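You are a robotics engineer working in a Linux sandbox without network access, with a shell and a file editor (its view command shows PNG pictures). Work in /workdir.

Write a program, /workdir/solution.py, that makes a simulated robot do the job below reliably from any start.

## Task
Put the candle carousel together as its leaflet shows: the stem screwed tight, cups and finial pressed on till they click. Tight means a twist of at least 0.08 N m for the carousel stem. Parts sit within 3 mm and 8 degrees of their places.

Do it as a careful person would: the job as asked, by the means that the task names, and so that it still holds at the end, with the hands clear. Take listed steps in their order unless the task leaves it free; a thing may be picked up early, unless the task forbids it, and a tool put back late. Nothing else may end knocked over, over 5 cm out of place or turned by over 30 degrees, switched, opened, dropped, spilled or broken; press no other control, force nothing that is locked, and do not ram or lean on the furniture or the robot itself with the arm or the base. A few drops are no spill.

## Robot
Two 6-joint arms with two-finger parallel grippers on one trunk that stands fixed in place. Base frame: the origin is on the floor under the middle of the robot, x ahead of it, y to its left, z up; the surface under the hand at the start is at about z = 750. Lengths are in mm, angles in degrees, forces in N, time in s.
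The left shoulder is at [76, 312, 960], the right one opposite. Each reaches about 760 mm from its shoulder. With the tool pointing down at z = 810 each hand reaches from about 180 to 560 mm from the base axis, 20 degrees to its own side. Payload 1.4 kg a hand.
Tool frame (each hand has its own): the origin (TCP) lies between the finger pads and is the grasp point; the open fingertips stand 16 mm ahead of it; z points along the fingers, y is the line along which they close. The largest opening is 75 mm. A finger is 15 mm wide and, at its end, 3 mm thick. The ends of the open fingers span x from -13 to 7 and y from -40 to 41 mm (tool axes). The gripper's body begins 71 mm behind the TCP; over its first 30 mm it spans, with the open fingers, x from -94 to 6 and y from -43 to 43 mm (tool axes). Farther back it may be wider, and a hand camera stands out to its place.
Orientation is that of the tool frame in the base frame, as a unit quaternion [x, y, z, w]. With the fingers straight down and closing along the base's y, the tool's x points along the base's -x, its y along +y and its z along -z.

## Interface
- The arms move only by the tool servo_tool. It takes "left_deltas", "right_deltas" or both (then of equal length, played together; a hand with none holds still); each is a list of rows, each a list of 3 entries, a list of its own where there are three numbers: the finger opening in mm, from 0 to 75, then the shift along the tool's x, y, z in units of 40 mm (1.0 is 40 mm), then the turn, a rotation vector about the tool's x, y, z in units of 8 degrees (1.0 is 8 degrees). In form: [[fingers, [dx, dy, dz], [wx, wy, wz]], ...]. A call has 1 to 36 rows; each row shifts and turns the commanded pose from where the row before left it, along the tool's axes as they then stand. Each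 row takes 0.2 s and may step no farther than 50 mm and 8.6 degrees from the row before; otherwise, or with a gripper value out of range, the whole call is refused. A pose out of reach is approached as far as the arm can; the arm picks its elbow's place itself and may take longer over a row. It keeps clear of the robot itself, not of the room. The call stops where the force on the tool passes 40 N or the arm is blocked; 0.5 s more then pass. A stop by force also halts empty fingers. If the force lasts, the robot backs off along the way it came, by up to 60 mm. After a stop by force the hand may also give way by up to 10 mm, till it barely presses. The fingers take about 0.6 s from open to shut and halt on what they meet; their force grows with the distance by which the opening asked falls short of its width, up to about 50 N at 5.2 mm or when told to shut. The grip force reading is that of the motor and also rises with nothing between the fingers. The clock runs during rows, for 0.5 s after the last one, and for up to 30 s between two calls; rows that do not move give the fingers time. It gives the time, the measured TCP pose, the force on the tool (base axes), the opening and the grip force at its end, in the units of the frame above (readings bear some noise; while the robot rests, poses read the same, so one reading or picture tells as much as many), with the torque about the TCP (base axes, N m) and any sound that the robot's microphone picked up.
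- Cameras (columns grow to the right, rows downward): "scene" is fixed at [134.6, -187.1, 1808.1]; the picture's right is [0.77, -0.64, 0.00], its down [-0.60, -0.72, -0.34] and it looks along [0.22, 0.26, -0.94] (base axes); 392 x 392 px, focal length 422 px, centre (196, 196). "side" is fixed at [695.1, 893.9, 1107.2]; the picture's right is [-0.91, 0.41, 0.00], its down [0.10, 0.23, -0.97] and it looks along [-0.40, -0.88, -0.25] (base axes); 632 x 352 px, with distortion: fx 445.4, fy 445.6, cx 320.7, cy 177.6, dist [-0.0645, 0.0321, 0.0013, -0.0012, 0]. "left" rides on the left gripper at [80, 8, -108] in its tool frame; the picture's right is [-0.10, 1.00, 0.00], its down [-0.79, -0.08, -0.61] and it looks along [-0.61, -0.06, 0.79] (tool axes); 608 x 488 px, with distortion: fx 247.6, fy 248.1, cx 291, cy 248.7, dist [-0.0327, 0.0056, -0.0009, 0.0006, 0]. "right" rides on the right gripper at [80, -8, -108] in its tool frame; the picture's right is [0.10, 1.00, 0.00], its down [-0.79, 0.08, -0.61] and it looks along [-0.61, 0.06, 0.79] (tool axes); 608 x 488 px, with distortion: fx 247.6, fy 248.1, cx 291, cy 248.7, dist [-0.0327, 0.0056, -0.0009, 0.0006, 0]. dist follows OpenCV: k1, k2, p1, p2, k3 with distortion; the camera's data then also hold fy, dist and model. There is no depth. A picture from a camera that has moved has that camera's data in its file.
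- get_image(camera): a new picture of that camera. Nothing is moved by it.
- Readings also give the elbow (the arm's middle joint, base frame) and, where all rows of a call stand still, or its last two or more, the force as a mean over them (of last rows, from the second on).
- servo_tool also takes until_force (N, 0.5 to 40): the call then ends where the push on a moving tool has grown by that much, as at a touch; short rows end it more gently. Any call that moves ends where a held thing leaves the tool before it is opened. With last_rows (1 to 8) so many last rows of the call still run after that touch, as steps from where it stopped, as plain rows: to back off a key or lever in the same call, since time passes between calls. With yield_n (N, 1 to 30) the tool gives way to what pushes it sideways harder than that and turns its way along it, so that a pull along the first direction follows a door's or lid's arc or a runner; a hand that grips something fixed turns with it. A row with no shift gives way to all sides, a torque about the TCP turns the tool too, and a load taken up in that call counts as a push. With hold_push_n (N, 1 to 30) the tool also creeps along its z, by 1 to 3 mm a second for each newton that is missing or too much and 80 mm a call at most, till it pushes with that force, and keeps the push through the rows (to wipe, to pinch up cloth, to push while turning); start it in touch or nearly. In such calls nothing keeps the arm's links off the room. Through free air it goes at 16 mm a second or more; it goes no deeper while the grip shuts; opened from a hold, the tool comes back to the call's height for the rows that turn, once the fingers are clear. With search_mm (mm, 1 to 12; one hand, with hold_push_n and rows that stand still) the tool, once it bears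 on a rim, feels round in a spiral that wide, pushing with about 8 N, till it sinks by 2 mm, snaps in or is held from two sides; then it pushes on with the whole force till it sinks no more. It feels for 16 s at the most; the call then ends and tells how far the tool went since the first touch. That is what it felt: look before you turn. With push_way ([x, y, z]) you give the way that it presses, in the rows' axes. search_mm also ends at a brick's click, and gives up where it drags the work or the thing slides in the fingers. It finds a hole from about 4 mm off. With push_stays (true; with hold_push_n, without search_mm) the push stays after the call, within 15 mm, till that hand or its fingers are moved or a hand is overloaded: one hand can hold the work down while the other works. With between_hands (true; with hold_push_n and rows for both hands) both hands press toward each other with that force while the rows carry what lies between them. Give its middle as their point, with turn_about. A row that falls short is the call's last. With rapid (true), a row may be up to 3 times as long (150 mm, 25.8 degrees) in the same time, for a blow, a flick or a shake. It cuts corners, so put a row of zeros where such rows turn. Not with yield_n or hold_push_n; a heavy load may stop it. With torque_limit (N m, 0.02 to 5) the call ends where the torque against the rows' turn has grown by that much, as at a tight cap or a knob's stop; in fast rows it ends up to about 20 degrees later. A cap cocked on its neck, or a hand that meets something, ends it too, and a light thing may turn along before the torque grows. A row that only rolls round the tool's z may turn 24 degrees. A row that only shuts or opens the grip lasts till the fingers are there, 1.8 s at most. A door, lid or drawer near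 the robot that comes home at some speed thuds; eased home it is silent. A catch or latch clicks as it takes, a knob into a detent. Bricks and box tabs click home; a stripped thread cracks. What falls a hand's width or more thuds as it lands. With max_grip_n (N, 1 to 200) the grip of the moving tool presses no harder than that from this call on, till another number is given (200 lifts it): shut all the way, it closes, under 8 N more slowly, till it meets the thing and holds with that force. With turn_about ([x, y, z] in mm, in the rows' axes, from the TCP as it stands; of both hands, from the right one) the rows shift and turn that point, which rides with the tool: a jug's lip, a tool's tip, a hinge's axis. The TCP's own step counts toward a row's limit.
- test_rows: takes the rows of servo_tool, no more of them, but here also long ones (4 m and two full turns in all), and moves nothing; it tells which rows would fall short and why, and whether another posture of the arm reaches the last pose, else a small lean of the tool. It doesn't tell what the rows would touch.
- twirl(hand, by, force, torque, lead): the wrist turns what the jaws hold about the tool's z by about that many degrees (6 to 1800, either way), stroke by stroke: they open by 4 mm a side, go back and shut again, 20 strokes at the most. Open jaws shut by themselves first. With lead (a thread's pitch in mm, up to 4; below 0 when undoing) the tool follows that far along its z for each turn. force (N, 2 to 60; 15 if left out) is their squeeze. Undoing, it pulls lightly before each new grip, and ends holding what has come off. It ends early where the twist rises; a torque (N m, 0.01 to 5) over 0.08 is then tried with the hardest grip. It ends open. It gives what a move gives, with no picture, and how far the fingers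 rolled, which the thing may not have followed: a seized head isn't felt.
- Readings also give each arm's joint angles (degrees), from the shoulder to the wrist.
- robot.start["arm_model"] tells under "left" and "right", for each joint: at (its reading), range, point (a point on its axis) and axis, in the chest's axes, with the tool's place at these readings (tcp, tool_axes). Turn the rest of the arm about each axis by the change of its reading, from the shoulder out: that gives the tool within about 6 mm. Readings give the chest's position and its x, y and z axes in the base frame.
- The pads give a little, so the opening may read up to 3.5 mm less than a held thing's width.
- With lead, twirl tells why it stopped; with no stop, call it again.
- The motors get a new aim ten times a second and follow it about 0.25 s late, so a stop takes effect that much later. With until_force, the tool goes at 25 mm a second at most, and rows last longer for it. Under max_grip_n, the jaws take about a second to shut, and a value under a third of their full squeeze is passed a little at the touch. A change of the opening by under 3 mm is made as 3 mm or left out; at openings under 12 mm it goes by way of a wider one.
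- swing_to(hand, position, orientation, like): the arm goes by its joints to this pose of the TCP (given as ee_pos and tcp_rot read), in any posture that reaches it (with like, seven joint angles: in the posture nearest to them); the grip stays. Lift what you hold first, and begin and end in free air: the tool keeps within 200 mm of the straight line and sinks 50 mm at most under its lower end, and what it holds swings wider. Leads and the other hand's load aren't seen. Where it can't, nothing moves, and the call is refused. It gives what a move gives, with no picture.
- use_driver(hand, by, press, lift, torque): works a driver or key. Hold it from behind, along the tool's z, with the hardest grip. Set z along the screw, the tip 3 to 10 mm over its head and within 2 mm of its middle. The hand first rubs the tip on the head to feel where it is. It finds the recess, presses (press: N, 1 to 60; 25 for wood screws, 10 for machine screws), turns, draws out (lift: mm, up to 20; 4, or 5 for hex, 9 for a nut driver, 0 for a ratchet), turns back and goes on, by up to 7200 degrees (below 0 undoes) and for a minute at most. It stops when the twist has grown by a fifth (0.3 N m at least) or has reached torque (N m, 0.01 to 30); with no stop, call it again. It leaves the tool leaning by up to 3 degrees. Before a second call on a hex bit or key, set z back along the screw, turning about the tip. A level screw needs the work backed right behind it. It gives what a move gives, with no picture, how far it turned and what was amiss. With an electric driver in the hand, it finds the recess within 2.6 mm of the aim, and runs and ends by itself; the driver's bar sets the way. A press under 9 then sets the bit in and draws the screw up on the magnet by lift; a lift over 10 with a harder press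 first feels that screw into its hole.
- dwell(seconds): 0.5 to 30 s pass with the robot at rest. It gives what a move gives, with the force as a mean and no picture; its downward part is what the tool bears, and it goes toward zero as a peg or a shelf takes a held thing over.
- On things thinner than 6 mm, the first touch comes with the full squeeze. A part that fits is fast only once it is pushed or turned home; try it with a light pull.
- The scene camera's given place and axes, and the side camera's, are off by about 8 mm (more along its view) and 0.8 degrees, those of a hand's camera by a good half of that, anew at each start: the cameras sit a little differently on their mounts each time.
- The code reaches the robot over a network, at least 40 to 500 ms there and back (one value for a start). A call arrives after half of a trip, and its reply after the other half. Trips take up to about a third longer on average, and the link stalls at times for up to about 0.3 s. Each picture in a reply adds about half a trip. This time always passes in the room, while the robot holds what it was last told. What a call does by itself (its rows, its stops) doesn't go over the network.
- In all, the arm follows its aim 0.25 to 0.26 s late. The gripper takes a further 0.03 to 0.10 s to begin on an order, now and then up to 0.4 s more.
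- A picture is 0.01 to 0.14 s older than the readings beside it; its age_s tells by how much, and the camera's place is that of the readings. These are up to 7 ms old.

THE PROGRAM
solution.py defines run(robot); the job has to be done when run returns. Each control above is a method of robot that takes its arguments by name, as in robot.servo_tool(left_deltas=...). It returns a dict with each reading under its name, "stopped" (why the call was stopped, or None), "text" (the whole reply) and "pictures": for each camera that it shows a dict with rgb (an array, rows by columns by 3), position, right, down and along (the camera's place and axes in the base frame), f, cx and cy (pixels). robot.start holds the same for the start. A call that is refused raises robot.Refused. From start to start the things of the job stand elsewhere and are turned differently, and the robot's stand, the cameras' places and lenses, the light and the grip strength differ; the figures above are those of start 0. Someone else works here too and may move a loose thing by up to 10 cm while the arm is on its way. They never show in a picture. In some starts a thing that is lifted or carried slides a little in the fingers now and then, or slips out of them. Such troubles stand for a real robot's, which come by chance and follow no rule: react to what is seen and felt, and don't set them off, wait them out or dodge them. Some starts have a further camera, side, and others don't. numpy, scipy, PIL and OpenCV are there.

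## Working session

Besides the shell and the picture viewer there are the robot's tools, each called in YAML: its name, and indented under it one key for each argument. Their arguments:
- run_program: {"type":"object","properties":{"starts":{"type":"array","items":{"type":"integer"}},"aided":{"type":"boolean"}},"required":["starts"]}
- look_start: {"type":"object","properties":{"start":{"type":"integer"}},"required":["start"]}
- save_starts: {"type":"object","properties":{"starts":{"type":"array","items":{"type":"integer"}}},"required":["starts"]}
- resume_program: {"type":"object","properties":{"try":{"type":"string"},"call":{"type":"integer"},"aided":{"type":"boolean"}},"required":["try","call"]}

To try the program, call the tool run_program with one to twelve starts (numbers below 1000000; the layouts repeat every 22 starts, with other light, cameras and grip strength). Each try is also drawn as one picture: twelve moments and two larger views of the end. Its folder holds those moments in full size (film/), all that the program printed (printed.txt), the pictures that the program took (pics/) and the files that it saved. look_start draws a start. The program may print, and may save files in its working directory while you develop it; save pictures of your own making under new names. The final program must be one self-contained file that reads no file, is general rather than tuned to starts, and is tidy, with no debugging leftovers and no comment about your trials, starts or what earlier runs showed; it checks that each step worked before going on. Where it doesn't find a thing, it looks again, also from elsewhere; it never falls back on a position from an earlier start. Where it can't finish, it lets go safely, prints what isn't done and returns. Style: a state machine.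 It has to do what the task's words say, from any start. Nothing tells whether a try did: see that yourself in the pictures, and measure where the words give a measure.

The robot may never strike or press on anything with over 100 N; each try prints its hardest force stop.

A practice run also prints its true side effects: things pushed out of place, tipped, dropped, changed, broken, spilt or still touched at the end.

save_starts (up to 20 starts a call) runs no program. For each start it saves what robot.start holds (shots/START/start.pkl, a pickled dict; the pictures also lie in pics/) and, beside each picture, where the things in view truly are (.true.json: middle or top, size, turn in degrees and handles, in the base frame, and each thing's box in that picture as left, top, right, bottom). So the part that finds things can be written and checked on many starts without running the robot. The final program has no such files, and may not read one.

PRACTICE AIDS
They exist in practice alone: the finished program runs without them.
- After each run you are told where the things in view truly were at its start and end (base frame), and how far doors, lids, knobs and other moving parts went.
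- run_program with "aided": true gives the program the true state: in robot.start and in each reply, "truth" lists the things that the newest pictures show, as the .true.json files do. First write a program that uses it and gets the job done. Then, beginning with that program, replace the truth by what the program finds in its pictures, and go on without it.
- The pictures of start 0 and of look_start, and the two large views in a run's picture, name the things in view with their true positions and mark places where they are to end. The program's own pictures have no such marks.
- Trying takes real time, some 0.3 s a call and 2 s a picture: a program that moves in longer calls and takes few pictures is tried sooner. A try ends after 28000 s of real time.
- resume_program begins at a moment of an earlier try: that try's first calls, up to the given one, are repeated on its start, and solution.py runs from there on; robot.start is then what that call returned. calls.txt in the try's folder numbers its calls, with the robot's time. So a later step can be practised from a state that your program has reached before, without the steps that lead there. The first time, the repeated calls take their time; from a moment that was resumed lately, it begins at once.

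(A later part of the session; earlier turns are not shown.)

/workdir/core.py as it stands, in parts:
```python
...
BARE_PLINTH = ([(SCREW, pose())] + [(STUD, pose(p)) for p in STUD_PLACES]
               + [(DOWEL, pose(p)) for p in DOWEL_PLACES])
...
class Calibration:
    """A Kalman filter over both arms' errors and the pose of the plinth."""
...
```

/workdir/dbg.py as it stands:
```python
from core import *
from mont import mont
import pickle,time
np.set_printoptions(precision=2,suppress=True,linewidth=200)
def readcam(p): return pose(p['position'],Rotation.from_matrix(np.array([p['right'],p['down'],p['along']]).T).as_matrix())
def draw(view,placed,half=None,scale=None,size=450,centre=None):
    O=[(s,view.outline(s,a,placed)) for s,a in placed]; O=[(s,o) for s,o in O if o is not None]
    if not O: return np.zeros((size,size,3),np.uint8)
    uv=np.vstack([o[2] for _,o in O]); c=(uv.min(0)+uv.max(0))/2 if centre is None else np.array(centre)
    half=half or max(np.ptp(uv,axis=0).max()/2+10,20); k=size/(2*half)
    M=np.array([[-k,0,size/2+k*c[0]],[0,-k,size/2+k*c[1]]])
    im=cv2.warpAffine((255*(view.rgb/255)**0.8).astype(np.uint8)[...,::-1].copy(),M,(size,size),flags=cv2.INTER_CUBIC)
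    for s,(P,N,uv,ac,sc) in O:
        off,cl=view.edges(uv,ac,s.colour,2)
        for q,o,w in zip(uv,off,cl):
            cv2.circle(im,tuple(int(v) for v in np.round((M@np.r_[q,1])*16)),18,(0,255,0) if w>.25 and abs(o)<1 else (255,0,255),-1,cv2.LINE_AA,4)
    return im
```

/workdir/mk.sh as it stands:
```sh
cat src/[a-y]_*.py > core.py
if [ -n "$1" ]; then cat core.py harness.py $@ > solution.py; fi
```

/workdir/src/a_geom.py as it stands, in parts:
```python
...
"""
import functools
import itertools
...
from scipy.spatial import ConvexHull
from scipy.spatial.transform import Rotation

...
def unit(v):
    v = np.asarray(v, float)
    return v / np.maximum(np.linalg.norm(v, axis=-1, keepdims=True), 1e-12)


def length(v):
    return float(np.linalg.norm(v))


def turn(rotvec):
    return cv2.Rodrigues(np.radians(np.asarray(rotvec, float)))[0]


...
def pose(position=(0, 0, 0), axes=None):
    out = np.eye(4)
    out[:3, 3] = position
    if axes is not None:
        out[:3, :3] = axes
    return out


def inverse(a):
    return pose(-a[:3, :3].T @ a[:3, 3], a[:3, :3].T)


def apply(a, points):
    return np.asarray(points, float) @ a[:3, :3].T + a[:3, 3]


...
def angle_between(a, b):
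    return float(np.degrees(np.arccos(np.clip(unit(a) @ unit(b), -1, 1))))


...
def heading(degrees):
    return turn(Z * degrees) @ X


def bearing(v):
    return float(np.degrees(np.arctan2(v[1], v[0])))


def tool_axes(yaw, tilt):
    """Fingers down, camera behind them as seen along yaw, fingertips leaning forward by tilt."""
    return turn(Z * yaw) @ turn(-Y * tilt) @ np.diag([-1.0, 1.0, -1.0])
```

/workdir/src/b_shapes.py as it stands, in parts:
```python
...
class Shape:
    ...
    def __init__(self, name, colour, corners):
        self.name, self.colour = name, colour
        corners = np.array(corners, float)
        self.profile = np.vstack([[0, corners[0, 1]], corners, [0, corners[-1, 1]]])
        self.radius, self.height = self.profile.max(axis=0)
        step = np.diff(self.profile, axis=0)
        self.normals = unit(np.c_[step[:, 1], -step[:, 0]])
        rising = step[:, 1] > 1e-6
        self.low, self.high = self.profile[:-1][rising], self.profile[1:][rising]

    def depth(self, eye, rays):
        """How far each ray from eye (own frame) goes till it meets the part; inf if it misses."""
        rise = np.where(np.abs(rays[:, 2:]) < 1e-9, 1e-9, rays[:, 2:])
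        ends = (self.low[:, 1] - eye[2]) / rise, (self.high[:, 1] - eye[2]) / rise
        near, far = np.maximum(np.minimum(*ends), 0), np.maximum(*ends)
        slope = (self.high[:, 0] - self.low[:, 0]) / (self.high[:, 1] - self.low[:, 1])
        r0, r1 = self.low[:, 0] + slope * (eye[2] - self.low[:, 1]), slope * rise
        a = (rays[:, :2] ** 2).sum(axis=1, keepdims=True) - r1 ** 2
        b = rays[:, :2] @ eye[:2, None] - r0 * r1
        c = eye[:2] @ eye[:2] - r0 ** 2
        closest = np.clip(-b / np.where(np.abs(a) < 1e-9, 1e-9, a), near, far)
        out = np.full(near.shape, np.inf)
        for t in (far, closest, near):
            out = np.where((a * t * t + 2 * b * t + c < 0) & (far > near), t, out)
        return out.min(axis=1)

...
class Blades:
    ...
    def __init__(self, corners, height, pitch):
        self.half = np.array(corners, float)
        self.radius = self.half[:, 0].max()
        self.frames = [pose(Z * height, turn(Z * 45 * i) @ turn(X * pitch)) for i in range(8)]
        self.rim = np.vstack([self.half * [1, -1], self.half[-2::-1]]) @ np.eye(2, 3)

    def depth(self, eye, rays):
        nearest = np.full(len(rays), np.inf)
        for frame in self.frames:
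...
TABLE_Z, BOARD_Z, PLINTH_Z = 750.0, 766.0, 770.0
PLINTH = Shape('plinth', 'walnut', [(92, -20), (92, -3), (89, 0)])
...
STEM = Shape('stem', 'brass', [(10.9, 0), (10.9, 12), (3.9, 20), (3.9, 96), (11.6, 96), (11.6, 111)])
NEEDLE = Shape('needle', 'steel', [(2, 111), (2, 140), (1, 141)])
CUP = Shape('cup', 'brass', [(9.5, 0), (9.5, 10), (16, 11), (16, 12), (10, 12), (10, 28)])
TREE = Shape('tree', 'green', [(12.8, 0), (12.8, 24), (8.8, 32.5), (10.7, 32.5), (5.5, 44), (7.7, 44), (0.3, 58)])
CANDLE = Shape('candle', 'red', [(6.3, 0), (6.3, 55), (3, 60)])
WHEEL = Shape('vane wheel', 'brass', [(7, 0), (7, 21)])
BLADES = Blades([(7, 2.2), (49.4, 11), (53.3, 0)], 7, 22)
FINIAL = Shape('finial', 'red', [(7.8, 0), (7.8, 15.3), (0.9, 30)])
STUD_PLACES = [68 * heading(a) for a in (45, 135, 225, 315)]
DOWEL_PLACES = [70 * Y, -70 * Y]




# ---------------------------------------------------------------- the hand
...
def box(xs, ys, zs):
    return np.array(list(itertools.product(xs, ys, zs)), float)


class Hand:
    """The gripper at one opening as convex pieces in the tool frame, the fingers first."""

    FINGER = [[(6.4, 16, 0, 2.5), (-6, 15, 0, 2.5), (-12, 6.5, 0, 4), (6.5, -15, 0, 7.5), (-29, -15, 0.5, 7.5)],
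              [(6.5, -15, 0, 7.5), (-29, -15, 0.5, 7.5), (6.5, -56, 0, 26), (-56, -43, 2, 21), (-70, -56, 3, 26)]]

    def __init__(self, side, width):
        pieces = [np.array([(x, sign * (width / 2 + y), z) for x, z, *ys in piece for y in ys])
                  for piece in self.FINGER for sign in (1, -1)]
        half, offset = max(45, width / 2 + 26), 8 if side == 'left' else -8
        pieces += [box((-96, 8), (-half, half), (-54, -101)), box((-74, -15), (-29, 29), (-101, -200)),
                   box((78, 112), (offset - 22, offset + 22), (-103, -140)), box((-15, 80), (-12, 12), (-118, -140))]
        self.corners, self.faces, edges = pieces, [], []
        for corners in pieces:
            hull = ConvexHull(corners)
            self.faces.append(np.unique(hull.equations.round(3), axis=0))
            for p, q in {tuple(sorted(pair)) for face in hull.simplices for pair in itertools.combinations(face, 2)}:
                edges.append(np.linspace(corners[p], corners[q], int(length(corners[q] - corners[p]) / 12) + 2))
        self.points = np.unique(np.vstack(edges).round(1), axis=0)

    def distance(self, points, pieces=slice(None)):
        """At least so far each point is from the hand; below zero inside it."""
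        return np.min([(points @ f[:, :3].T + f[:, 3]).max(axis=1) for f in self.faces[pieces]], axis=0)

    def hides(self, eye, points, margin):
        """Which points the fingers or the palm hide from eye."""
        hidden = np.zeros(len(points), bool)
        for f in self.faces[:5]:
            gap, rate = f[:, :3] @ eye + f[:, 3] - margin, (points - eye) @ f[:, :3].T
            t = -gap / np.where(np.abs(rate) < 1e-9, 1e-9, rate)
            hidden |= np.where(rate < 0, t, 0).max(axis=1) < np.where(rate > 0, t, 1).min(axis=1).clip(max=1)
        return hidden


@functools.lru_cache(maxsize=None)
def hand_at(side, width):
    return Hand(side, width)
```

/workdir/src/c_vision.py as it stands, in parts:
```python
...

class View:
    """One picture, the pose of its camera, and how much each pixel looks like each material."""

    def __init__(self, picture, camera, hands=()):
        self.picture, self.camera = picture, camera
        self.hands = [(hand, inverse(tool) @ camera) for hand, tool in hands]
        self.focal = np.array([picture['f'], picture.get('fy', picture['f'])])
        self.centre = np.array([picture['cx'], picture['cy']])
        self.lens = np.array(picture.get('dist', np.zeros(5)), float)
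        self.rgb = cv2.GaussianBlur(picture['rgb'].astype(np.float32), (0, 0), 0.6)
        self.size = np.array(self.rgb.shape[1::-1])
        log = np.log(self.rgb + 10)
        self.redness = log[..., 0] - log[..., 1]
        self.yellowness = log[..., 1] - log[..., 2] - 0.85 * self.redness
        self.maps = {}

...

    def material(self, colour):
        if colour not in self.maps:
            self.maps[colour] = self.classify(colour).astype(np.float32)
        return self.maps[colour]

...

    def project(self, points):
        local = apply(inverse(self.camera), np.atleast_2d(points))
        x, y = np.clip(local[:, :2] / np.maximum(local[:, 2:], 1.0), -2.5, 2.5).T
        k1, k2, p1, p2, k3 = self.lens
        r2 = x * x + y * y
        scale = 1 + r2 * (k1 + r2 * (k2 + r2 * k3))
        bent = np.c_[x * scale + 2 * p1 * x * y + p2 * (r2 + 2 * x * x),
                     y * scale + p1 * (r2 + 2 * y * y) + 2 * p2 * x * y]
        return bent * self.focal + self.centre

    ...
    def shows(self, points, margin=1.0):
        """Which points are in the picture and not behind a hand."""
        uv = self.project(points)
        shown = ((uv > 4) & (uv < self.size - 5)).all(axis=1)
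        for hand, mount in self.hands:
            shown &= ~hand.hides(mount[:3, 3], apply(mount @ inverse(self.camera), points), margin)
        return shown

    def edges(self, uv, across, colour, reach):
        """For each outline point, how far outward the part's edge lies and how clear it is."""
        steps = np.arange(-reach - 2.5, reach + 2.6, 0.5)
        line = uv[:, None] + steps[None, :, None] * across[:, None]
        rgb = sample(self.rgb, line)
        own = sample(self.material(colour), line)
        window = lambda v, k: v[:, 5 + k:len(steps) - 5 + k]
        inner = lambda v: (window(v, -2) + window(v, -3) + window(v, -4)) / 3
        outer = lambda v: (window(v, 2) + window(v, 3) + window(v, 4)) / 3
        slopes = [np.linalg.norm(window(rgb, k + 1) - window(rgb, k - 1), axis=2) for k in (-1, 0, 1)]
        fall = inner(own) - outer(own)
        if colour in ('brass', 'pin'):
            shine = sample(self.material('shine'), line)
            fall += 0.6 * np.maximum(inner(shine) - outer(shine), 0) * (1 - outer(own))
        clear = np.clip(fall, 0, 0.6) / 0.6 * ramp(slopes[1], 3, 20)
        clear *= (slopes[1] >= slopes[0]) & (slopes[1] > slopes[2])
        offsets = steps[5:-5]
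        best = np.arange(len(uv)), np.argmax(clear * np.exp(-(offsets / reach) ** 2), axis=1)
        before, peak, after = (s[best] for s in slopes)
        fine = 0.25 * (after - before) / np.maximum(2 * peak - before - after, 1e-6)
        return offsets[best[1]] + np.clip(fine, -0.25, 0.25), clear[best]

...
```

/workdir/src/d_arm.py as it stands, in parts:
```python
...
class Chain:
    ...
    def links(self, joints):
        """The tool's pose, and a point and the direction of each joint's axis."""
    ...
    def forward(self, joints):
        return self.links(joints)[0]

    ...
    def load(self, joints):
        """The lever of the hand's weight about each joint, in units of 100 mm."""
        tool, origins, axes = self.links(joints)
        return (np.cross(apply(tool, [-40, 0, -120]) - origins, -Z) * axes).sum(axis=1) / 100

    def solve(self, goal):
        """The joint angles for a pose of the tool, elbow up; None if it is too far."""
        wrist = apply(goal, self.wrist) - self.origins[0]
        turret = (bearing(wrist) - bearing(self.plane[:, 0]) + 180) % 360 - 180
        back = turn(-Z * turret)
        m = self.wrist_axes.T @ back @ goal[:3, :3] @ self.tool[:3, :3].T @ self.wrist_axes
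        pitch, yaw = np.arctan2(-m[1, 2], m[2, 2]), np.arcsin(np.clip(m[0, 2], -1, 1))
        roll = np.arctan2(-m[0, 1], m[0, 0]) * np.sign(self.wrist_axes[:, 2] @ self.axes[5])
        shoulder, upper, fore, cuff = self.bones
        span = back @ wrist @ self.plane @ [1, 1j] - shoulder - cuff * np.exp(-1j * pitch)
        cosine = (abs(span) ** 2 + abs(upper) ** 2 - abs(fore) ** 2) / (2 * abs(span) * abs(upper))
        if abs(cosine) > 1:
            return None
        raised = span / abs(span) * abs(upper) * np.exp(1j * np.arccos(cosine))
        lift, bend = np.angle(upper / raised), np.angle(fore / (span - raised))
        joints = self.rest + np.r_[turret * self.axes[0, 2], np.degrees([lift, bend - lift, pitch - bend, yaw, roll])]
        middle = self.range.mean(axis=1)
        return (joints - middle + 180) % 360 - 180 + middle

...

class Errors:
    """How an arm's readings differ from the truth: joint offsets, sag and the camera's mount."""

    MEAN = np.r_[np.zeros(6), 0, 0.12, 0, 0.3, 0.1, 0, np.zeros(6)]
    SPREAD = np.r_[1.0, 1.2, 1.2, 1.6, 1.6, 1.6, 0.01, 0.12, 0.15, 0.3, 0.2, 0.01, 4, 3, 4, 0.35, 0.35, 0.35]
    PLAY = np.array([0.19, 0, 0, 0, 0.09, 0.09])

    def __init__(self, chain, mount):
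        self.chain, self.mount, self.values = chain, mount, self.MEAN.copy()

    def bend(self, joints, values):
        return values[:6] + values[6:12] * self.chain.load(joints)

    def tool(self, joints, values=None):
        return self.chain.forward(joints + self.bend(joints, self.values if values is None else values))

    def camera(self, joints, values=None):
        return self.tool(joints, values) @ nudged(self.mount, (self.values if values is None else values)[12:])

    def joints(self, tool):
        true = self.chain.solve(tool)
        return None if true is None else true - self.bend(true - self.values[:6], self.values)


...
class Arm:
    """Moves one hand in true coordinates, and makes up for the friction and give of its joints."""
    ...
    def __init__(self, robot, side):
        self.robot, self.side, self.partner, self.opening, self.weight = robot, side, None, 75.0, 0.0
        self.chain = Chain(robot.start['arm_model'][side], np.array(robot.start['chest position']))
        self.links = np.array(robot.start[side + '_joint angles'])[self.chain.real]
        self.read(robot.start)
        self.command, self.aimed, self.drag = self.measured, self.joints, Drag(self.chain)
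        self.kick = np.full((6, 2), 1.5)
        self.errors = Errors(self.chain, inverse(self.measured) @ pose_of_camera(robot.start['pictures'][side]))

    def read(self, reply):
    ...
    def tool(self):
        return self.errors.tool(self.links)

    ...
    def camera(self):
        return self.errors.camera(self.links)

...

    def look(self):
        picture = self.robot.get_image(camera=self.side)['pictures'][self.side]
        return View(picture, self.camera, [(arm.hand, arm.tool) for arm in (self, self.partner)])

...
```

```bash
cd /workdir && python - <<'E'
s=open('src/d_arm.py').read()
a=s.index("    def solve(self, goal):"); b=s.index("class Errors:")
s=s[:a]+'''    def solve(self, goals):
        """The joint angles for poses of the tool, elbow up; nan where one is too far."""
        axes = goals[..., :3, :3]
        wrist = axes @ self.wrist + goals[..., :3, 3] - self.origins[0]
        turret = np.arctan2(wrist[..., 1], wrist[..., 0]) - np.radians(bearing(self.plane[:, 0]))
        back = Rotation.from_rotvec(-turret[..., None] * Z).as_matrix()
        m = self.wrist_axes.T @ back @ axes @ self.tool[:3, :3].T @ self.wrist_axes
        pitch, yaw = np.arctan2(-m[..., 1, 2], m[..., 2, 2]), np.arcsin(np.clip(m[..., 0, 2], -1, 1))
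        roll = np.arctan2(-m[..., 0, 1], m[..., 0, 0]) * np.sign(self.wrist_axes[:, 2] @ self.axes[5])
        shoulder, upper, fore, cuff = self.bones
        span = (back @ wrist[..., None])[..., 0] @ self.plane @ [1, 1j] - shoulder - cuff * np.exp(-1j * pitch)
        cosine = (abs(span) ** 2 + abs(upper) ** 2 - abs(fore) ** 2) / (2 * abs(span) * abs(upper))
        raised = span / abs(span) * abs(upper) * np.exp(1j * np.arccos(np.clip(cosine, -1, 1)))
        lift, bend = np.angle(upper / raised), np.angle(fore / (span - raised))
        turns = np.stack([turret * self.axes[0, 2], lift, bend - lift, pitch - bend, yaw, roll], axis=-1)
        middle = self.range.mean(axis=1)
        joints = (self.rest + np.degrees(turns) - middle + 180) % 360 - 180 + middle
        return np.where(np.abs(cosine)[..., None] < 1, joints, np.nan)

    def margin(self, joints):
        """Degrees left before the nearest joint limit or the stretched elbow."""
        elbow = joints[..., 2] - self.rest[2] + np.degrees(np.angle(self.bones[1] / self.bones[2]))
        limits = np.minimum(joints - self.range[:, 0], self.range[:, 1] - joints).min(axis=-1)
        return np.nan_to_num(np.minimum(limits, (elbow - 14) / 2), nan=-99)

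    def limb(self, joints):
        """Points along the middle of the arm, from the wrist to above the elbow."""
        origins = self.links(joints)[1]
        return np.vstack([np.linspace(origins[4], origins[3], 3), np.linspace(origins[3], origins[2], 8)[1:]])


'''+s[b:]
s=s.replace('''    def joints(self, tool):
        true = self.chain.solve(tool)
        return None if true is None else true - self.bend(true - self.values[:6], self.values)
''','''    def joints(self, tool):
        true = self.chain.solve(tool)
        return true if np.isnan(true).any() else true - self.bend(true - self.values[:6], self.values)
''')
open('src/d_arm.py','w').write(s)

s=open('src/b_shapes.py').read()
s=s.replace('''    def depth(self, eye, rays):
        """How far each ray''','''    @functools.cached_property
    def points(self):
        """Points spread over the surface."""
        rings = np.vstack([np.linspace(p, q, int(length(q - p) / 6) + 2)[1:]
                           for p, q in zip(self.profile[:-1], self.profile[1:])])
        return np.array([r * heading(a) + h * Z for r, h in rings
                         for a in np.linspace(0, 360, int(r * 1.1) + 3, endpoint=False)])

    def depth(self, eye, rays):
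        """How far each ray''')
s=s.replace('''        self.rim = np.vstack([self.half * [1, -1], self.half[-2::-1]]) @ np.eye(2, 3)
''','''        self.rim = np.vstack([self.half * [1, -1], self.half[-2::-1]]) @ np.eye(2, 3)
        edge = np.vstack([np.linspace(p, q, int(length(q - p) / 7) + 2) for p, q in zip(self.rim[:-1], self.rim[1:])])
        self.points = np.vstack([apply(frame, edge) for frame in self.frames])
''')
s=s.replace("DOWEL_PLACES = [70 * Y, -70 * Y]\n\n\n\n","DOWEL_PLACES = [70 * Y, -70 * Y]\n\n")
a=s.index("class Hand:")
s=s[:a]+'''class Hand:
    """The gripper at one opening as convex pieces in the tool frame, with the part that it carries."""

    FINGER = [[(6.4, 16, 0, 2.5), (-6, 15, 0, 2.5), (-12, 6.5, 0, 4), (6.5, -15, 0, 7.5), (-29, -15, 0.5, 7.5)],
              [(6.5, -15, 0, 7.5), (-29, -15, 0.5, 7.5), (6.5, -56, 0, 26), (-56, -43, 2, 21), (-70, -56, 3, 26)]]

    def __init__(self, side, width, load=None):
        pieces = [np.array([(x, sign * (width / 2 + y), z) for x, z, *ys in piece for y in ys])
                  for piece in self.FINGER for sign in (1, -1)]
        half, offset = max(45, width / 2 + 26), 8 if side == 'left' else -8
        pieces += [box((-96, 8), (-half, half), (-54, -101)), box((-78, -11), (-33, 33), (-101, -200)),
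                   box((74, 116), (offset - 26, offset + 26), (-99, -144)), box((-15, 80), (-16, 16), (-114, -144))]
        self.faces, points = [], [] if load is None else [load]
        for corners in pieces:
            hull = ConvexHull(corners)
            self.faces.append(np.unique(hull.equations.round(3), axis=0))
            for p, q in {tuple(sorted(pair)) for face in hull.simplices for pair in itertools.combinations(face, 2)}:
                points.append(np.linspace(corners[p], corners[q], int(length(corners[q] - corners[p]) / 12) + 2))
        self.points = np.unique(np.vstack(points).round(1), axis=0)
        if load is not None:
            ways = unit(np.delete(box((-1, 0, 1), (-1, 0, 1), (-1, 0, 1)), 13, axis=0))
            self.faces.append(np.c_[ways, -(load @ ways.T).max(axis=0)])
        self.planes = np.vstack(self.faces)
        self.firsts = np.cumsum([0] + [len(faces) for faces in self.faces[:-1]])

    def distance(self, points):
        """At least so far each point is from the hand; below zero inside it."""
        return np.maximum.reduceat(self.planes[:, :3] @ points.T + self.planes[:, 3:], self.firsts).min(axis=0)

    def hides(self, eye, points, margin):
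        """Which points the gripper hides from eye."""
        hidden = np.zeros(len(points), bool)
        for f in self.faces[:8]:
            gap, rate = f[:, :3] @ eye + f[:, 3] - margin, (points - eye) @ f[:, :3].T
            if gap.max() > 0:
                t = -gap / np.where(np.abs(rate) < 1e-9, 1e-9, rate)
                hidden |= np.where(rate < 0, t, 0).max(axis=1) < np.where(rate >= 0, t, 1).min(axis=1).clip(max=1)
        return hidden


@functools.lru_cache(maxsize=None)
def hand_at(side, width):
    return Hand(side, width)


'''
open('src/b_shapes.py','w').write(s)
E
cat > src/f_scene.py <<'E'
# ---------------------------------------------------------------- the scene

class Hold:
    """One way to have a part between the fingers; `held` is its pose in the tool frame."""

    def __init__(self, lean, height, ahead):
        self.lean, self.height, self.ahead = lean, height, ahead
        axes = tool_axes(0, lean).T
        self.point = np.array([-1.0, 0, ahead])
        self.held = pose(self.point - axes[:, 2] * height, axes)
        self.cost = 0.0

    def tools(self, at, spins=np.arange(0, 360, 10)):
        """The poses of the tool, all round the part's axis, that have this hold on it."""
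        about = np.tile(np.eye(4), (len(spins), 1, 1))
        about[:, :3, :3] = Rotation.from_rotvec(np.outer(spins, Z), degrees=True).as_matrix()
        return at @ about @ inverse(self.held)


class Kind:
    """A kind of loose part. It is gripped on `band`, a span of heights, and can lie at `rests`."""

    def __init__(self, shapes, band, weight, rests):
        self.shape, self.band, self.weight, self.rests = shapes[0], band, weight, rests
        self.name, self.members = self.shape.name, [(shape, pose()) for shape in shapes]
        self.points = np.vstack([shape.points for shape in shapes])
        self.width = 2 * float(np.interp(np.mean(band), self.shape.profile[1:-1, 1], self.shape.profile[1:-1, 0]))
        self.middle = Z * self.shape.height / 2

    @functools.cached_property
    def holds(self):
        """The holds that give the pads enough of the band and keep the fingers off the rest."""
        closed, holds = Hand('left', self.width), []
        wider = self.points[np.linalg.norm(self.points[:, :2], axis=1) > self.width / 2 + 1]
        line = np.outer(np.linspace(*self.band, 30), Z)
        heights = np.mean(self.band) + np.array([0, 0.25]) * min(np.ptp(self.band), 16)
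        for lean, height, ahead in itertools.product(range(-150, 151, 10), heights, (2, 7, 10, 13)):
            hold = Hold(lean, height, ahead)
            pad = closed.distance(apply(hold.held, line) + Y * (self.width / 2 + 1.2)) < 0
            firm = closed.distance(apply(hold.held, line) + Y * (self.width / 2 + 1.2) + Z * 2.5) < 0
            touch = (pad.mean() + firm.mean()) / 2 * np.ptp(self.band)
            spare = min(closed.distance(apply(hold.held, wider)).min() if len(wider) else 9,
                        -48 - -apply(hold.held, self.points)[:, 2].min() if False else 9)
            if touch > 5 and spare > 0.8 and apply(hold.held, self.points)[:, 2].min() > -48:
                hold.cost = 60 / touch + 12 * np.exp(-spare / 1.5) + 0.15 * ahead
                holds.append(hold)
        return holds

    def resting(self, middle, ground, tilt, direction):
        """Its pose with its middle over a point, tipped by tilt toward a bearing, on the ground."""
        axes = turn(Z * direction) @ turn(Y * tilt)
        foot = np.asarray(middle, float)[:2] - (axes @ self.middle)[:2]
        lowest = (self.shape.profile @ [-np.sin(np.radians(tilt)), np.cos(np.radians(tilt))]).min()
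        return pose(np.r_[foot, ground - lowest], axes)


STEMS = Kind([STEM, NEEDLE], (96, 111), 1.3, (0, 90))
CUPS = Kind([CUP], (12.5, 28), 0.5, (0, 59, 111))
TREES = Kind([TREE], (2, 24), 0.1, (0, 90))
CANDLES = Kind([CANDLE], (32, 54), 0.1, (0, 90))
WHEELS = Kind([WHEEL, BLADES], (10, 21), 0.4, (0,))
FINIALS = Kind([FINIAL], (1, 15.3), 0.1, (0, 90))


class Thing:
    def __init__(self, kind, at):
        self.kind, self.pose = kind, at

    @property
    def middle(self):
        return apply(self.pose, self.kind.middle)

    @property
    def tilt(self):
        return angle_between(self.pose[:3, 2], Z)

    @property
    def shapes(self):
        return [(shape, self.pose) for shape, _ in self.kind.members]


class Slab:
    """A board or a block; `at` is the middle of its top."""

    def __init__(self, at, half):
        self.pose, self.half = at, np.array(half, float)

    def distance(self, points):
        local = apply(inverse(self.pose), points)
        return np.maximum((np.abs(local[:, :2]) - self.half).max(axis=1) - 3, local[:, 2])


class Scene:
    """What stands on the table: boards, loose parts, and the plinth with the parts fitted to it."""

    LIMB, ARM_GAP = 42, 22

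    def __init__(self, calibration):
        self.calibration, self.slabs, self.loose, self.fitted = calibration, [], [], []

    @property
    def plinth(self):
        return self.calibration.plinth

    @property
    def assembly(self):
        """The shapes on the plinth, each with its pose on it."""
        taken = [thing.pose[:2, 3] for thing in self.fitted]
        bare = [(pin, at) for pin, at in BARE_PLINTH if all(length(at[:2, 3] - place) > 9 for place in taken)]
        return bare + [placed for thing in self.fitted for placed in thing.shapes]

    def shapes(self, without=None):
        """All shapes with their poses in the base frame."""
        return ([(shape, self.plinth @ at) for shape, at in self.assembly if self.plinth is not None]
                + [placed for thing in self.loose if thing is not without for placed in thing.shapes])

    def above_ground(self, points):
        gaps = [points[:, 2] - TABLE_Z] + [slab.distance(points) for slab in self.slabs]
        if self.plinth is not None:
            aside = np.linalg.norm(points[:, :2] - self.plinth[:2, 3], axis=1) - PLINTH.radius - 2
            gaps.append(np.maximum(aside, points[:, 2] - PLINTH_Z))
        return np.min(gaps, axis=0)

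    def obstacles(self, without=None, arms=()):
        """Points to keep away from, each with a radius; arms are (arm, joints) pairs."""
        balls = [np.c_[apply(at, shape.points), np.full(len(shape.points), 0.5)] for shape, at in self.shapes(without)]
        for arm, joints in arms:
            hand, limb = apply(arm.errors.tool(joints), arm.body.points[::2]), arm.chain.limb(joints)
            balls += [np.c_[hand, np.full(len(hand), self.ARM_GAP)],
                      np.c_[limb, np.full(len(limb), self.LIMB + self.ARM_GAP)]]
        return np.vstack(balls + [np.zeros((1, 4))])

    def clearance(self, hand, tool, obstacles, limb=None):
        """How far the hand, and the limb behind it, are from the ground and from the obstacles."""
        local = apply(inverse(tool), obstacles[:, :3])
        near = (np.abs(local - [10, 0, -50]) < [150, 110, 190] + obstacles[:, 3:]).all(axis=1)
        gap = min(self.above_ground(apply(tool, hand.points)).min(), 40)
        if near.any():
            gap = min(gap, (hand.distance(local[near]) - obstacles[near, 3]).min())
        high = obstacles[obstacles[:, 2] > 850]
        if limb is not None and len(high):
            gap = min(gap, (cdist(limb, high[:, :3]) - high[:, 3]).min() - self.LIMB)
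        return gap


E
sed -i 's/^from scipy.spatial.transform import Rotation/from scipy.spatial.distance import cdist\nfrom scipy.spatial.transform import Rotation/' src/a_geom.py
python - <<'E'
s=open('/workdir/src/f_scene.py').read()
s=s.replace('''            spare = min(closed.distance(apply(hold.held, wider)).min() if len(wider) else 9,
                        -48 - -apply(hold.held, self.points)[:, 2].min() if False else 9)
''','''            spare = closed.distance(apply(hold.held, wider)).min() if len(wider) else 9
''')
open('/workdir/src/f_scene.py','w').write(s)
E
sh mk.sh; cat > t24.py <<'E'
from dbg import *
for K in (STEMS,CUPS,TREES,CANDLES,WHEELS,FINIALS):
    t=time.time(); H=K.holds; print(K.name,K.width,len(K.points),len(H),round(time.time()-t,2))
    print('  ',' '.join('%d:%.0f/%d/%.0f'%(l,h.height,h.ahead,h.cost) for l in range(-140,141,20) for h in [min([h for h in H if h.lean==l],key=lambda h:h.cost,default=None)] if h))
print(len(hand_at('left',30).points),len(hand_at('left',30).planes))
E
python t24.py
```

```text
stem 23.2 293 184 0.03
   -100:104/2/4 -80:104/2/4 -60:104/2/4 -40:104/2/4 -20:104/2/4 0:104/2/4 20:104/2/4 40:104/2/4 60:104/2/4 80:104/2/4 100:104/2/4
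cup 20.0 188 77 0.03
   -60:24/10/9 -40:24/7/7 -20:24/7/8 0:24/7/8 20:24/10/10 40:24/10/9 60:24/7/9 80:24/10/8 100:24/2/8
tree 25.6 223 248 0.02
   -140:13/2/3 -120:17/2/3 -100:17/2/3 -80:17/2/3 -60:13/2/4 -40:13/2/3 -20:13/2/3 0:13/2/3 20:13/2/3 40:13/2/3 60:13/2/3 80:13/2/4 100:13/2/4 120:13/2/4 140:13/2/3
candle 12.6 114 248 0.02
   -140:43/2/3 -120:47/2/3 -100:47/2/3 -80:47/2/3 -60:43/2/4 -40:43/2/3 -20:43/2/3 0:43/2/3 20:43/2/3 40:43/2/3 60:43/2/3 80:43/2/4 100:43/2/4 120:43/2/4 140:43/2/3
vane wheel 14.0 241 77 0.03
   -40:18/7/9 -20:18/7/9 0:18/7/10 20:18/7/9 40:18/7/8 60:18/7/9 80:18/10/10
finial 15.6 72 248 0.02
   -140:8/2/5 -120:8/2/5 -100:8/2/5 -80:8/2/5 -60:8/2/5 -40:8/2/5 -20:8/2/5 0:8/2/5 20:8/2/5 40:8/2/5 60:8/2/5 80:8/2/5 100:8/2/5 120:8/2/5 140:8/2/5
680 70
```

```bash
cd /workdir && cat > src/g_plan.py <<'E'
# ---------------------------------------------------------------- planning

Move = collections.namedtuple('Move', 'cost arm hold pick place')
Site = collections.namedtuple('Site', 'pose rise sweep press', defaults=(30, 0, 0))


def spun(at, centre, angle, rise=0):
    """Poses turned about the upright through centre, and raised."""
    about = turn(Z * angle)
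    return pose(centre - about @ centre + Z * rise, about) @ at


class Planner:
    """Finds holds, postures and ways that the arms can reach and that touch nothing."""

    def __init__(self, scene, arms):
        self.scene, self.arms = scene, arms

    @staticmethod
    def effort(arm, tools):
        """The cost of each pose of the tool for the joints; inf if it is out of reach."""
        joints = arm.chain.solve(tools) - arm.errors.values[:6]
        margin = arm.chain.margin(joints)
        cost = 12 * np.exp(-np.maximum(margin - 3, 0) / 4) + 3 * np.nan_to_num((joints[..., 4] - 90) / 55) ** 4
        return np.where((margin > 3) & (tools[..., 2, 2] < -0.3), cost, np.inf)

    def stances(self, arm, hold, site):
        """The tool's poses for this hold at a site, with their cost for the joints, cheapest first."""
        tools, centre = hold.tools(site.pose), site.pose[:3, 3]
        cost = np.max([self.effort(arm, spun(tools, centre, -angle, rise))
                       for angle, rise in {(0, 0), (0, site.rise), (site.sweep / 2, 0), (site.sweep, 0)}], axis=0)
        cost += (tools[:, 2, 1] / 0.2) ** 2 + site.press * (1 - tools[:, 2, 2] ** 2)
        return [(cost[i], tools[i]) for i in np.argsort(cost) if np.isfinite(cost[i])]

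    def risk(self, arm, hand, tool, site, obstacles):
        """The cost of the hand's nearness to things while it comes to a site and works there."""
        gap = np.inf
        for angle, rise in sorted({(0, 0), (0, site.rise / 2), (0, site.rise + 15), (site.sweep / 2, 0), (site.sweep, 0)}):
            at = spun(tool, site.pose[:3, 3], -angle, rise)
            gap = min(gap, self.scene.clearance(hand, at, obstacles))
            if gap < 0.5:
                return np.inf
        gap = min(gap, self.scene.clearance(hand, tool, obstacles, arm.chain.limb(arm.chain.solve(tool))))
        return 25 * np.exp(-gap / 3) + 3 * np.exp(-gap / 10) if gap >= 0.5 else np.inf

    def stance(self, arm, kind, stances, site, obstacles, bound=np.inf):
        """The cheapest of these stances, all told, as (cost, tool)."""
        hand, best = hand_at(arm.side, kind.opening), (bound, None)
        for cost, tool in stances:
            if cost >= best[0]:
                break
            cost += self.risk(arm, hand, tool, site, obstacles)
            if cost < best[0]:
                best = cost, tool
        return best if best[1] is not None else (np.inf, None)

    def move(self, thing, source, goal, arms=None, bound=90):
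        """The cheapest way for one hand to take the thing at one site and put it down at another."""
        kind, obstacles, options, best = thing.kind, self.scene.obstacles(without=thing), [], None
        for arm, hold in itertools.product(arms or self.arms, kind.holds):
            picks = self.stances(arm, hold, source)
            places = picks and self.stances(arm, hold, goal)
            if places:
                options.append((hold.cost + picks[0][0] + places[0][0], arm, hold, picks, places))
        for least, arm, hold, picks, places in sorted(options, key=lambda option: option[0]):
            if least >= bound:
                break
            taking, pick = self.stance(arm, kind, picks, source, obstacles, bound - hold.cost - places[0][0])
            if pick is not None:
                putting, place = self.stance(arm, kind, places, goal, obstacles, bound - hold.cost - taking)
                if place is not None:
                    bound = hold.cost + taking + putting
                    best = Move(bound, arm, hold, pick, place)
        return best

    def vantage(self, arm, points, taste, partner_postures=(), without=None):
        """A pose from which the arm's camera sees the points; taste rates lines of sight."""
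        target, mount = points.mean(axis=0), arm.errors.mount
        yaws = bearing(target - arm.chain.origins[0]) + np.arange(-90, 91, 15)
        axes = np.array([tool_axes(yaw, tilt) for yaw in yaws for tilt in range(-20, 71, 10)])
        spots = box((0, 35, 70), (-110, -55, 0, 55, 110), range(60, 261, 40))
        tools = np.tile(np.eye(4), (len(axes), len(spots), 1, 1))
        tools[..., :3, :3], tools[..., :3, 3] = axes[:, None], target - np.einsum('aij,sj->asi', axes, spots)
        tools = tools.reshape(-1, 4, 4)
        cameras = tools @ mount
        sights = target - cameras[:, :3, 3]
        aside = 1 - (unit(sights) * cameras[:, :3, 2]).sum(axis=1)
        cost = self.effort(arm, tools) / 3 + np.linalg.norm(sights, axis=1) / 40 + 6 * aside + taste(unit(sights))
        cost[self.scene.above_ground(tools[:, :3, 3]) < 50] = np.inf
        partner, hand = arm.partner, hand_at(arm.side, 75)
        obstacles = self.scene.obstacles(arms=[(partner, joints) for joints in partner_postures or [partner.links]])
        screens = [(partner.body, partner.errors.tool(joints)) for joints in partner_postures[:1] or [partner.links]]
        shapes, best = self.scene.shapes(without), (np.inf, None)
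        for i in np.argsort(cost)[:2500]:
            if cost[i] >= best[0]:
                break
            if self.scene.clearance(hand, tools[i], obstacles) > 18:
                view = Sight(arm.lens, cameras[i], [(hand, tools[i])] + screens)
                total = cost[i] + 12 * (1 - (view.shows(points, 6) & view.reaches(points, shapes)).mean())
                if total < best[0] and self.scene.clearance(
                        hand, tools[i], obstacles, arm.chain.limb(arm.chain.solve(tools[i]))) > 18:
                    best = total, tools[i]
        return best[1]

    def way(self, arm, goal):
        """Joint waypoints to a pose of the tool, over everything that stands between; None if there is none."""
        start, end = arm.links, arm.errors.joints(goal)
        if arm.chain.margin(end) < 1:
            return None
        obstacles = self.scene.obstacles(arms=[(arm.partner, arm.partner.links)])
        ways = [[end]]
        for folded, height in itertools.product((0, 0.5, 1), range(830, 1080, 35)):
            ways.append([arm.raised(start, height), arm.raised(start, height, folded),
                         arm.raised(end, height, folded), arm.raised(end, height), end])
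        best = -np.inf, None
        for waypoints in ways:
            spare = self.spare(arm, [start] + waypoints, obstacles, best[0])
            if spare >= 0:
                return waypoints
            if spare > best[0]:
                best = spare, waypoints
        return best[1] if best[0] > -12 else None

    def spare(self, arm, waypoints, obstacles, bound):
        """By how much a way keeps more than the wanted distance, which is least near its ends."""
        path = np.vstack([np.linspace(p, q, int(np.abs(q - p).max() / 2.5) + 2)[1:]
                          for p, q in zip(waypoints[:-1], waypoints[1:])])
        gap = lambda joints, tool: self.scene.clearance(arm.body, tool, obstacles, arm.chain.limb(joints))
        ends = [(tool[:3, 3], gap(joints, tool)) for joints in (waypoints[0], waypoints[-1])
                for tool in [arm.errors.tool(joints)]]
        spare = np.inf
        for joints in path[np.argsort(np.arange(len(path)) % 4, kind='stable')]:
            tool = arm.errors.tool(joints)
            wanted = min(22, *(own - 2 + 0.1 * length(tool[:3, 3] - place) for place, own in ends))
            spare = min(spare, gap(joints, tool) - wanted)
            if spare <= bound:
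                break
        return spare


E
sed -i 's/^import functools/import collections\nimport functools/' src/a_geom.py
python - <<'E'
s=open('src/c_vision.py').read()
a=s.index("class View:"); b=s.index("    def edges(")
s=s[:a]+'''class Sight:
    """What a camera at some pose has in its picture; hands are (Hand, tool pose) pairs, its own first."""

    def __init__(self, picture, camera, hands=()):
        self.picture, self.camera = picture, camera
        self.hands = [(hand, inverse(tool) @ camera) for hand, tool in hands]
        self.focal = np.array([picture['f'], picture.get('fy', picture['f'])])
        self.centre = np.array([picture['cx'], picture['cy']])
        self.lens = np.array(picture.get('dist', np.zeros(5)), float)
        self.size = np.array(picture['rgb'].shape[1::-1])

    @property
    def tool(self):
        return self.camera @ inverse(self.hands[0][1])

'''+s[s.index("    def project("):b]+'''    def reaches(self, points, shapes):
        """Which points none of the shapes hides."""
        eye, free = self.camera[:3, 3], np.ones(len(points), bool)
        rays, ranges = unit(points - eye), np.linalg.norm(points - eye, axis=1)
        for shape, at in shapes:
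            if np.linalg.norm(np.cross(rays, at[:3, 3] - eye), axis=1).min() < shape.size:
                free &= shape.depth(apply(inverse(at), eye), rays @ at[:3, :3]) > ranges - 3
        return free


class View(Sight):
    """One picture, and how much each of its pixels looks like each material."""

    def __init__(self, picture, camera, hands=()):
        super().__init__(picture, camera, hands)
'''+s[s.index("        self.rgb = cv2.Gauss"):s.index("    @property")].replace("        self.size = np.array(self.rgb.shape[1::-1])\n","")+s[s.index("    def material("):s.index("    def project(")]+s[b:]
open('src/c_vision.py','w').write(s)
s=open('src/b_shapes.py').read()
s=s.replace("        self.radius, self.height = self.profile.max(axis=0)\n","        self.radius, self.height = self.profile.max(axis=0)\n        self.size = np.linalg.norm(self.profile, axis=1).max()\n")
s=s.replace("        self.radius = self.half[:, 0].max()\n","        self.radius = self.size = self.half[:, 0].max()\n")
open('src/b_shapes.py','w').write(s)
s=open('src/f_scene.py').read()
s=s.replace("        self.middle = Z * self.shape.height / 2\n","        self.middle, self.opening = Z * self.shape.height / 2, round(self.width) + 12\n")
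open('src/f_scene.py','w').write(s)
s=open('src/d_arm.py').read()
s=s.replace('''    def look(self):
        picture = self.robot.get_image(camera=self.side)['pictures'][self.side]
''','''    @property
    def body(self):
        """The hand, with the part that it carries."""
        return self.laden or self.hand

    def raised(self, joints, height, folded=0):
        """The posture drawn in toward the shoulder by a share, then lifted by it to a height."""
        joints = joints + folded * np.r_[0, np.array([0, 100, 50]) - joints[1:4], 0, 0]
        while self.chain.forward(joints)[2, 3] < height and joints[1] > -60:
            joints = joints - np.eye(6)[1]
        return joints

    def look(self):
        picture = self.robot.get_image(camera=self.side)['pictures'][self.side]
''')
s=s.replace('''        self.kick = np.full((6, 2), 1.5)
''','''        self.kick, self.lens, self.laden = np.full((6, 2), 1.5), robot.start['pictures'][side], None
''')
open('src/d_arm.py','w').write(s)
E
sh mk.sh; cat > off.py <<'E'
from dbg import *
import json,glob
KIND={'carousel candle':CANDLES,'carousel stem':STEMS,'candle cup':CUPS,'wooden fir tree':TREES,'vane wheel':WHEELS,'finial':FINIALS}
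def truths(i):
    seen={}
    for f in glob.glob(f'shots/{i}/pics/*.true.json'):
        for t in json.load(open(f))['things']: seen[(t['name'],tuple(t['centre']))]=t
    return list(seen.values())
def offline(i,rng=None):
    s=pickle.load(open(f'shots/{i}/start.pkl','rb'))
    class R: start=s
    A=[Arm(R,h) for h in('left','right')]; A[0].partner,A[1].partner=A[1],A[0]; C=Calibration(A); S=Scene(C); T=truths(i); rng=rng or np.random.default_rng(i)
    cand=np.mean([t['centre'] for t in T if t['name']=='carousel candle'],0); stem=[t['centre'] for t in T if t['name']=='carousel stem'][0]
    S.slabs=[Slab(pose([cand[0],cand[1]-55,766]),(75,110)),Slab(pose([cand[0],cand[1],784]),(70,45)),Slab(pose([cand[0],cand[1]-55-490,766]),(75,110))]
    for t in T:
        if t['name']=='carousel plinth': C.plinth=pose(np.r_[t['centre'][:2],770],turn(Z*(t['yaw']+90)))
        if t['name'] in KIND:
            K=KIND[t['name']]; R_=turn(Z*rng.uniform(0,360))@turn(Y*t['tilt']); S.loose.append(Thing(K,pose(np.array(t['centre'])-R_[:,2]*t['size'][2]/2+Z*.3,R_)))
    return A,S,Planner(S,A)
def desc(m):
    if m is None: return 'NONE'
    f=lambda T:'%d/%d'%(bearing(T[:3,2]) if abs(T[2,2])<.999 else 0,angle_between(T[:3,2],-Z))
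    return '%s c%.0f l%d a%d %s>%s'%(m.arm.side[0],m.cost,m.hold.lean,m.hold.ahead,f(m.pick),f(m.place))
E
cat > t25.py <<'E'
from off import *
import sys
for i in map(int,sys.argv[1:]):
    A,S,P=offline(i); t0=time.process_time(); out=[]
    steps=[(STEMS,np.zeros(3),60,0)]+[(CUPS,p,0,6) for p in STUD_PLACES]+[(TREES,p,0,0) for p in DOWEL_PLACES]+[(CANDLES,p+Z*13,0,0) for p in STUD_PLACES]+[(WHEELS,Z*111,0,0),(FINIALS,Z*133,0,6)]
    for K,p,sweep,press in steps:
        goal=Site(S.plinth@pose(p),30,sweep,press); th=min([t for t in S.loose if t.kind is K],key=lambda t:t.tilt)
        m=P.move(th,Site(th.pose),goal); txt=desc(m)
        if m is None or m.cost>45:
            m=min([P.move(th,Site(K.resting([330,y],750,0,0)),goal) for y in(-60,60)],key=lambda m:m.cost if m else 999); txt+=' relay '+desc(m)
        out.append(K.name[:4]+(' T%d '%th.tilt if th.tilt>5 else ' ')+txt); S.loose.remove(th); S.fitted.append(Thing(K,pose(p)))
    print(i,S.plinth[:2,3],round(time.process_time()-t0,1),'s |',' | '.join(out))
E
python t25.py 3 12
```

```text
3 [515. 104.] 15.0 s | stem l c5 l60 a2 -53/59>4/59 | cup l c12 l-20 a7 97/19>-85/19 | cup l c10 l-10 a7 74/9>-105/9 | cup l c11 l0 a7 0/0>0/0 | cup l c15 l-30 a7 90/29>35/29 | tree r c20 l50 a10 13/50>14/50 | tree r c13 l30 a13 15/29>65/29 | cand l c6 l-30 a2 110/29>-85/29 | cand l c5 l-10 a2 85/9>-105/9 | cand l c5 l-10 a2 108/9>44/9 | cand l c8 l30 a2 19/29>-45/29 | vane l c16 l50 a10 -47/50>-4/50 | fini r c28 l50 a10 15/50>35/50
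12 [553. -59.] 17.1 s | stem r c5 l40 a2 -15/39>50/39 | cup l c15 l40 a10 -7/40>-40/39 | cup l c13 l-20 a7 88/19>30/19 | cup l c15 l40 a10 11/40>-40/39 | cup T56 NONE relay r c14 l40 a10 50/39>40/39 | tree T90 r c21 l50 a13 -54/40>9/50 | tree T90 NONE relay r c11 l-20 a10 149/19>89/19 | cand l c7 l50 a7 -9/50>-40/50 | cand l c6 l30 a2 -9/29>-40/29 | cand l c6 l50 a2 -1/50>-50/50 | cand NONE relay r c5 l40 a2 50/39>40/39 | vane r c16 l50 a10 11/49>0/50 | fini T90 NONE relay r c27 l30 a13 50/29>19/29
```

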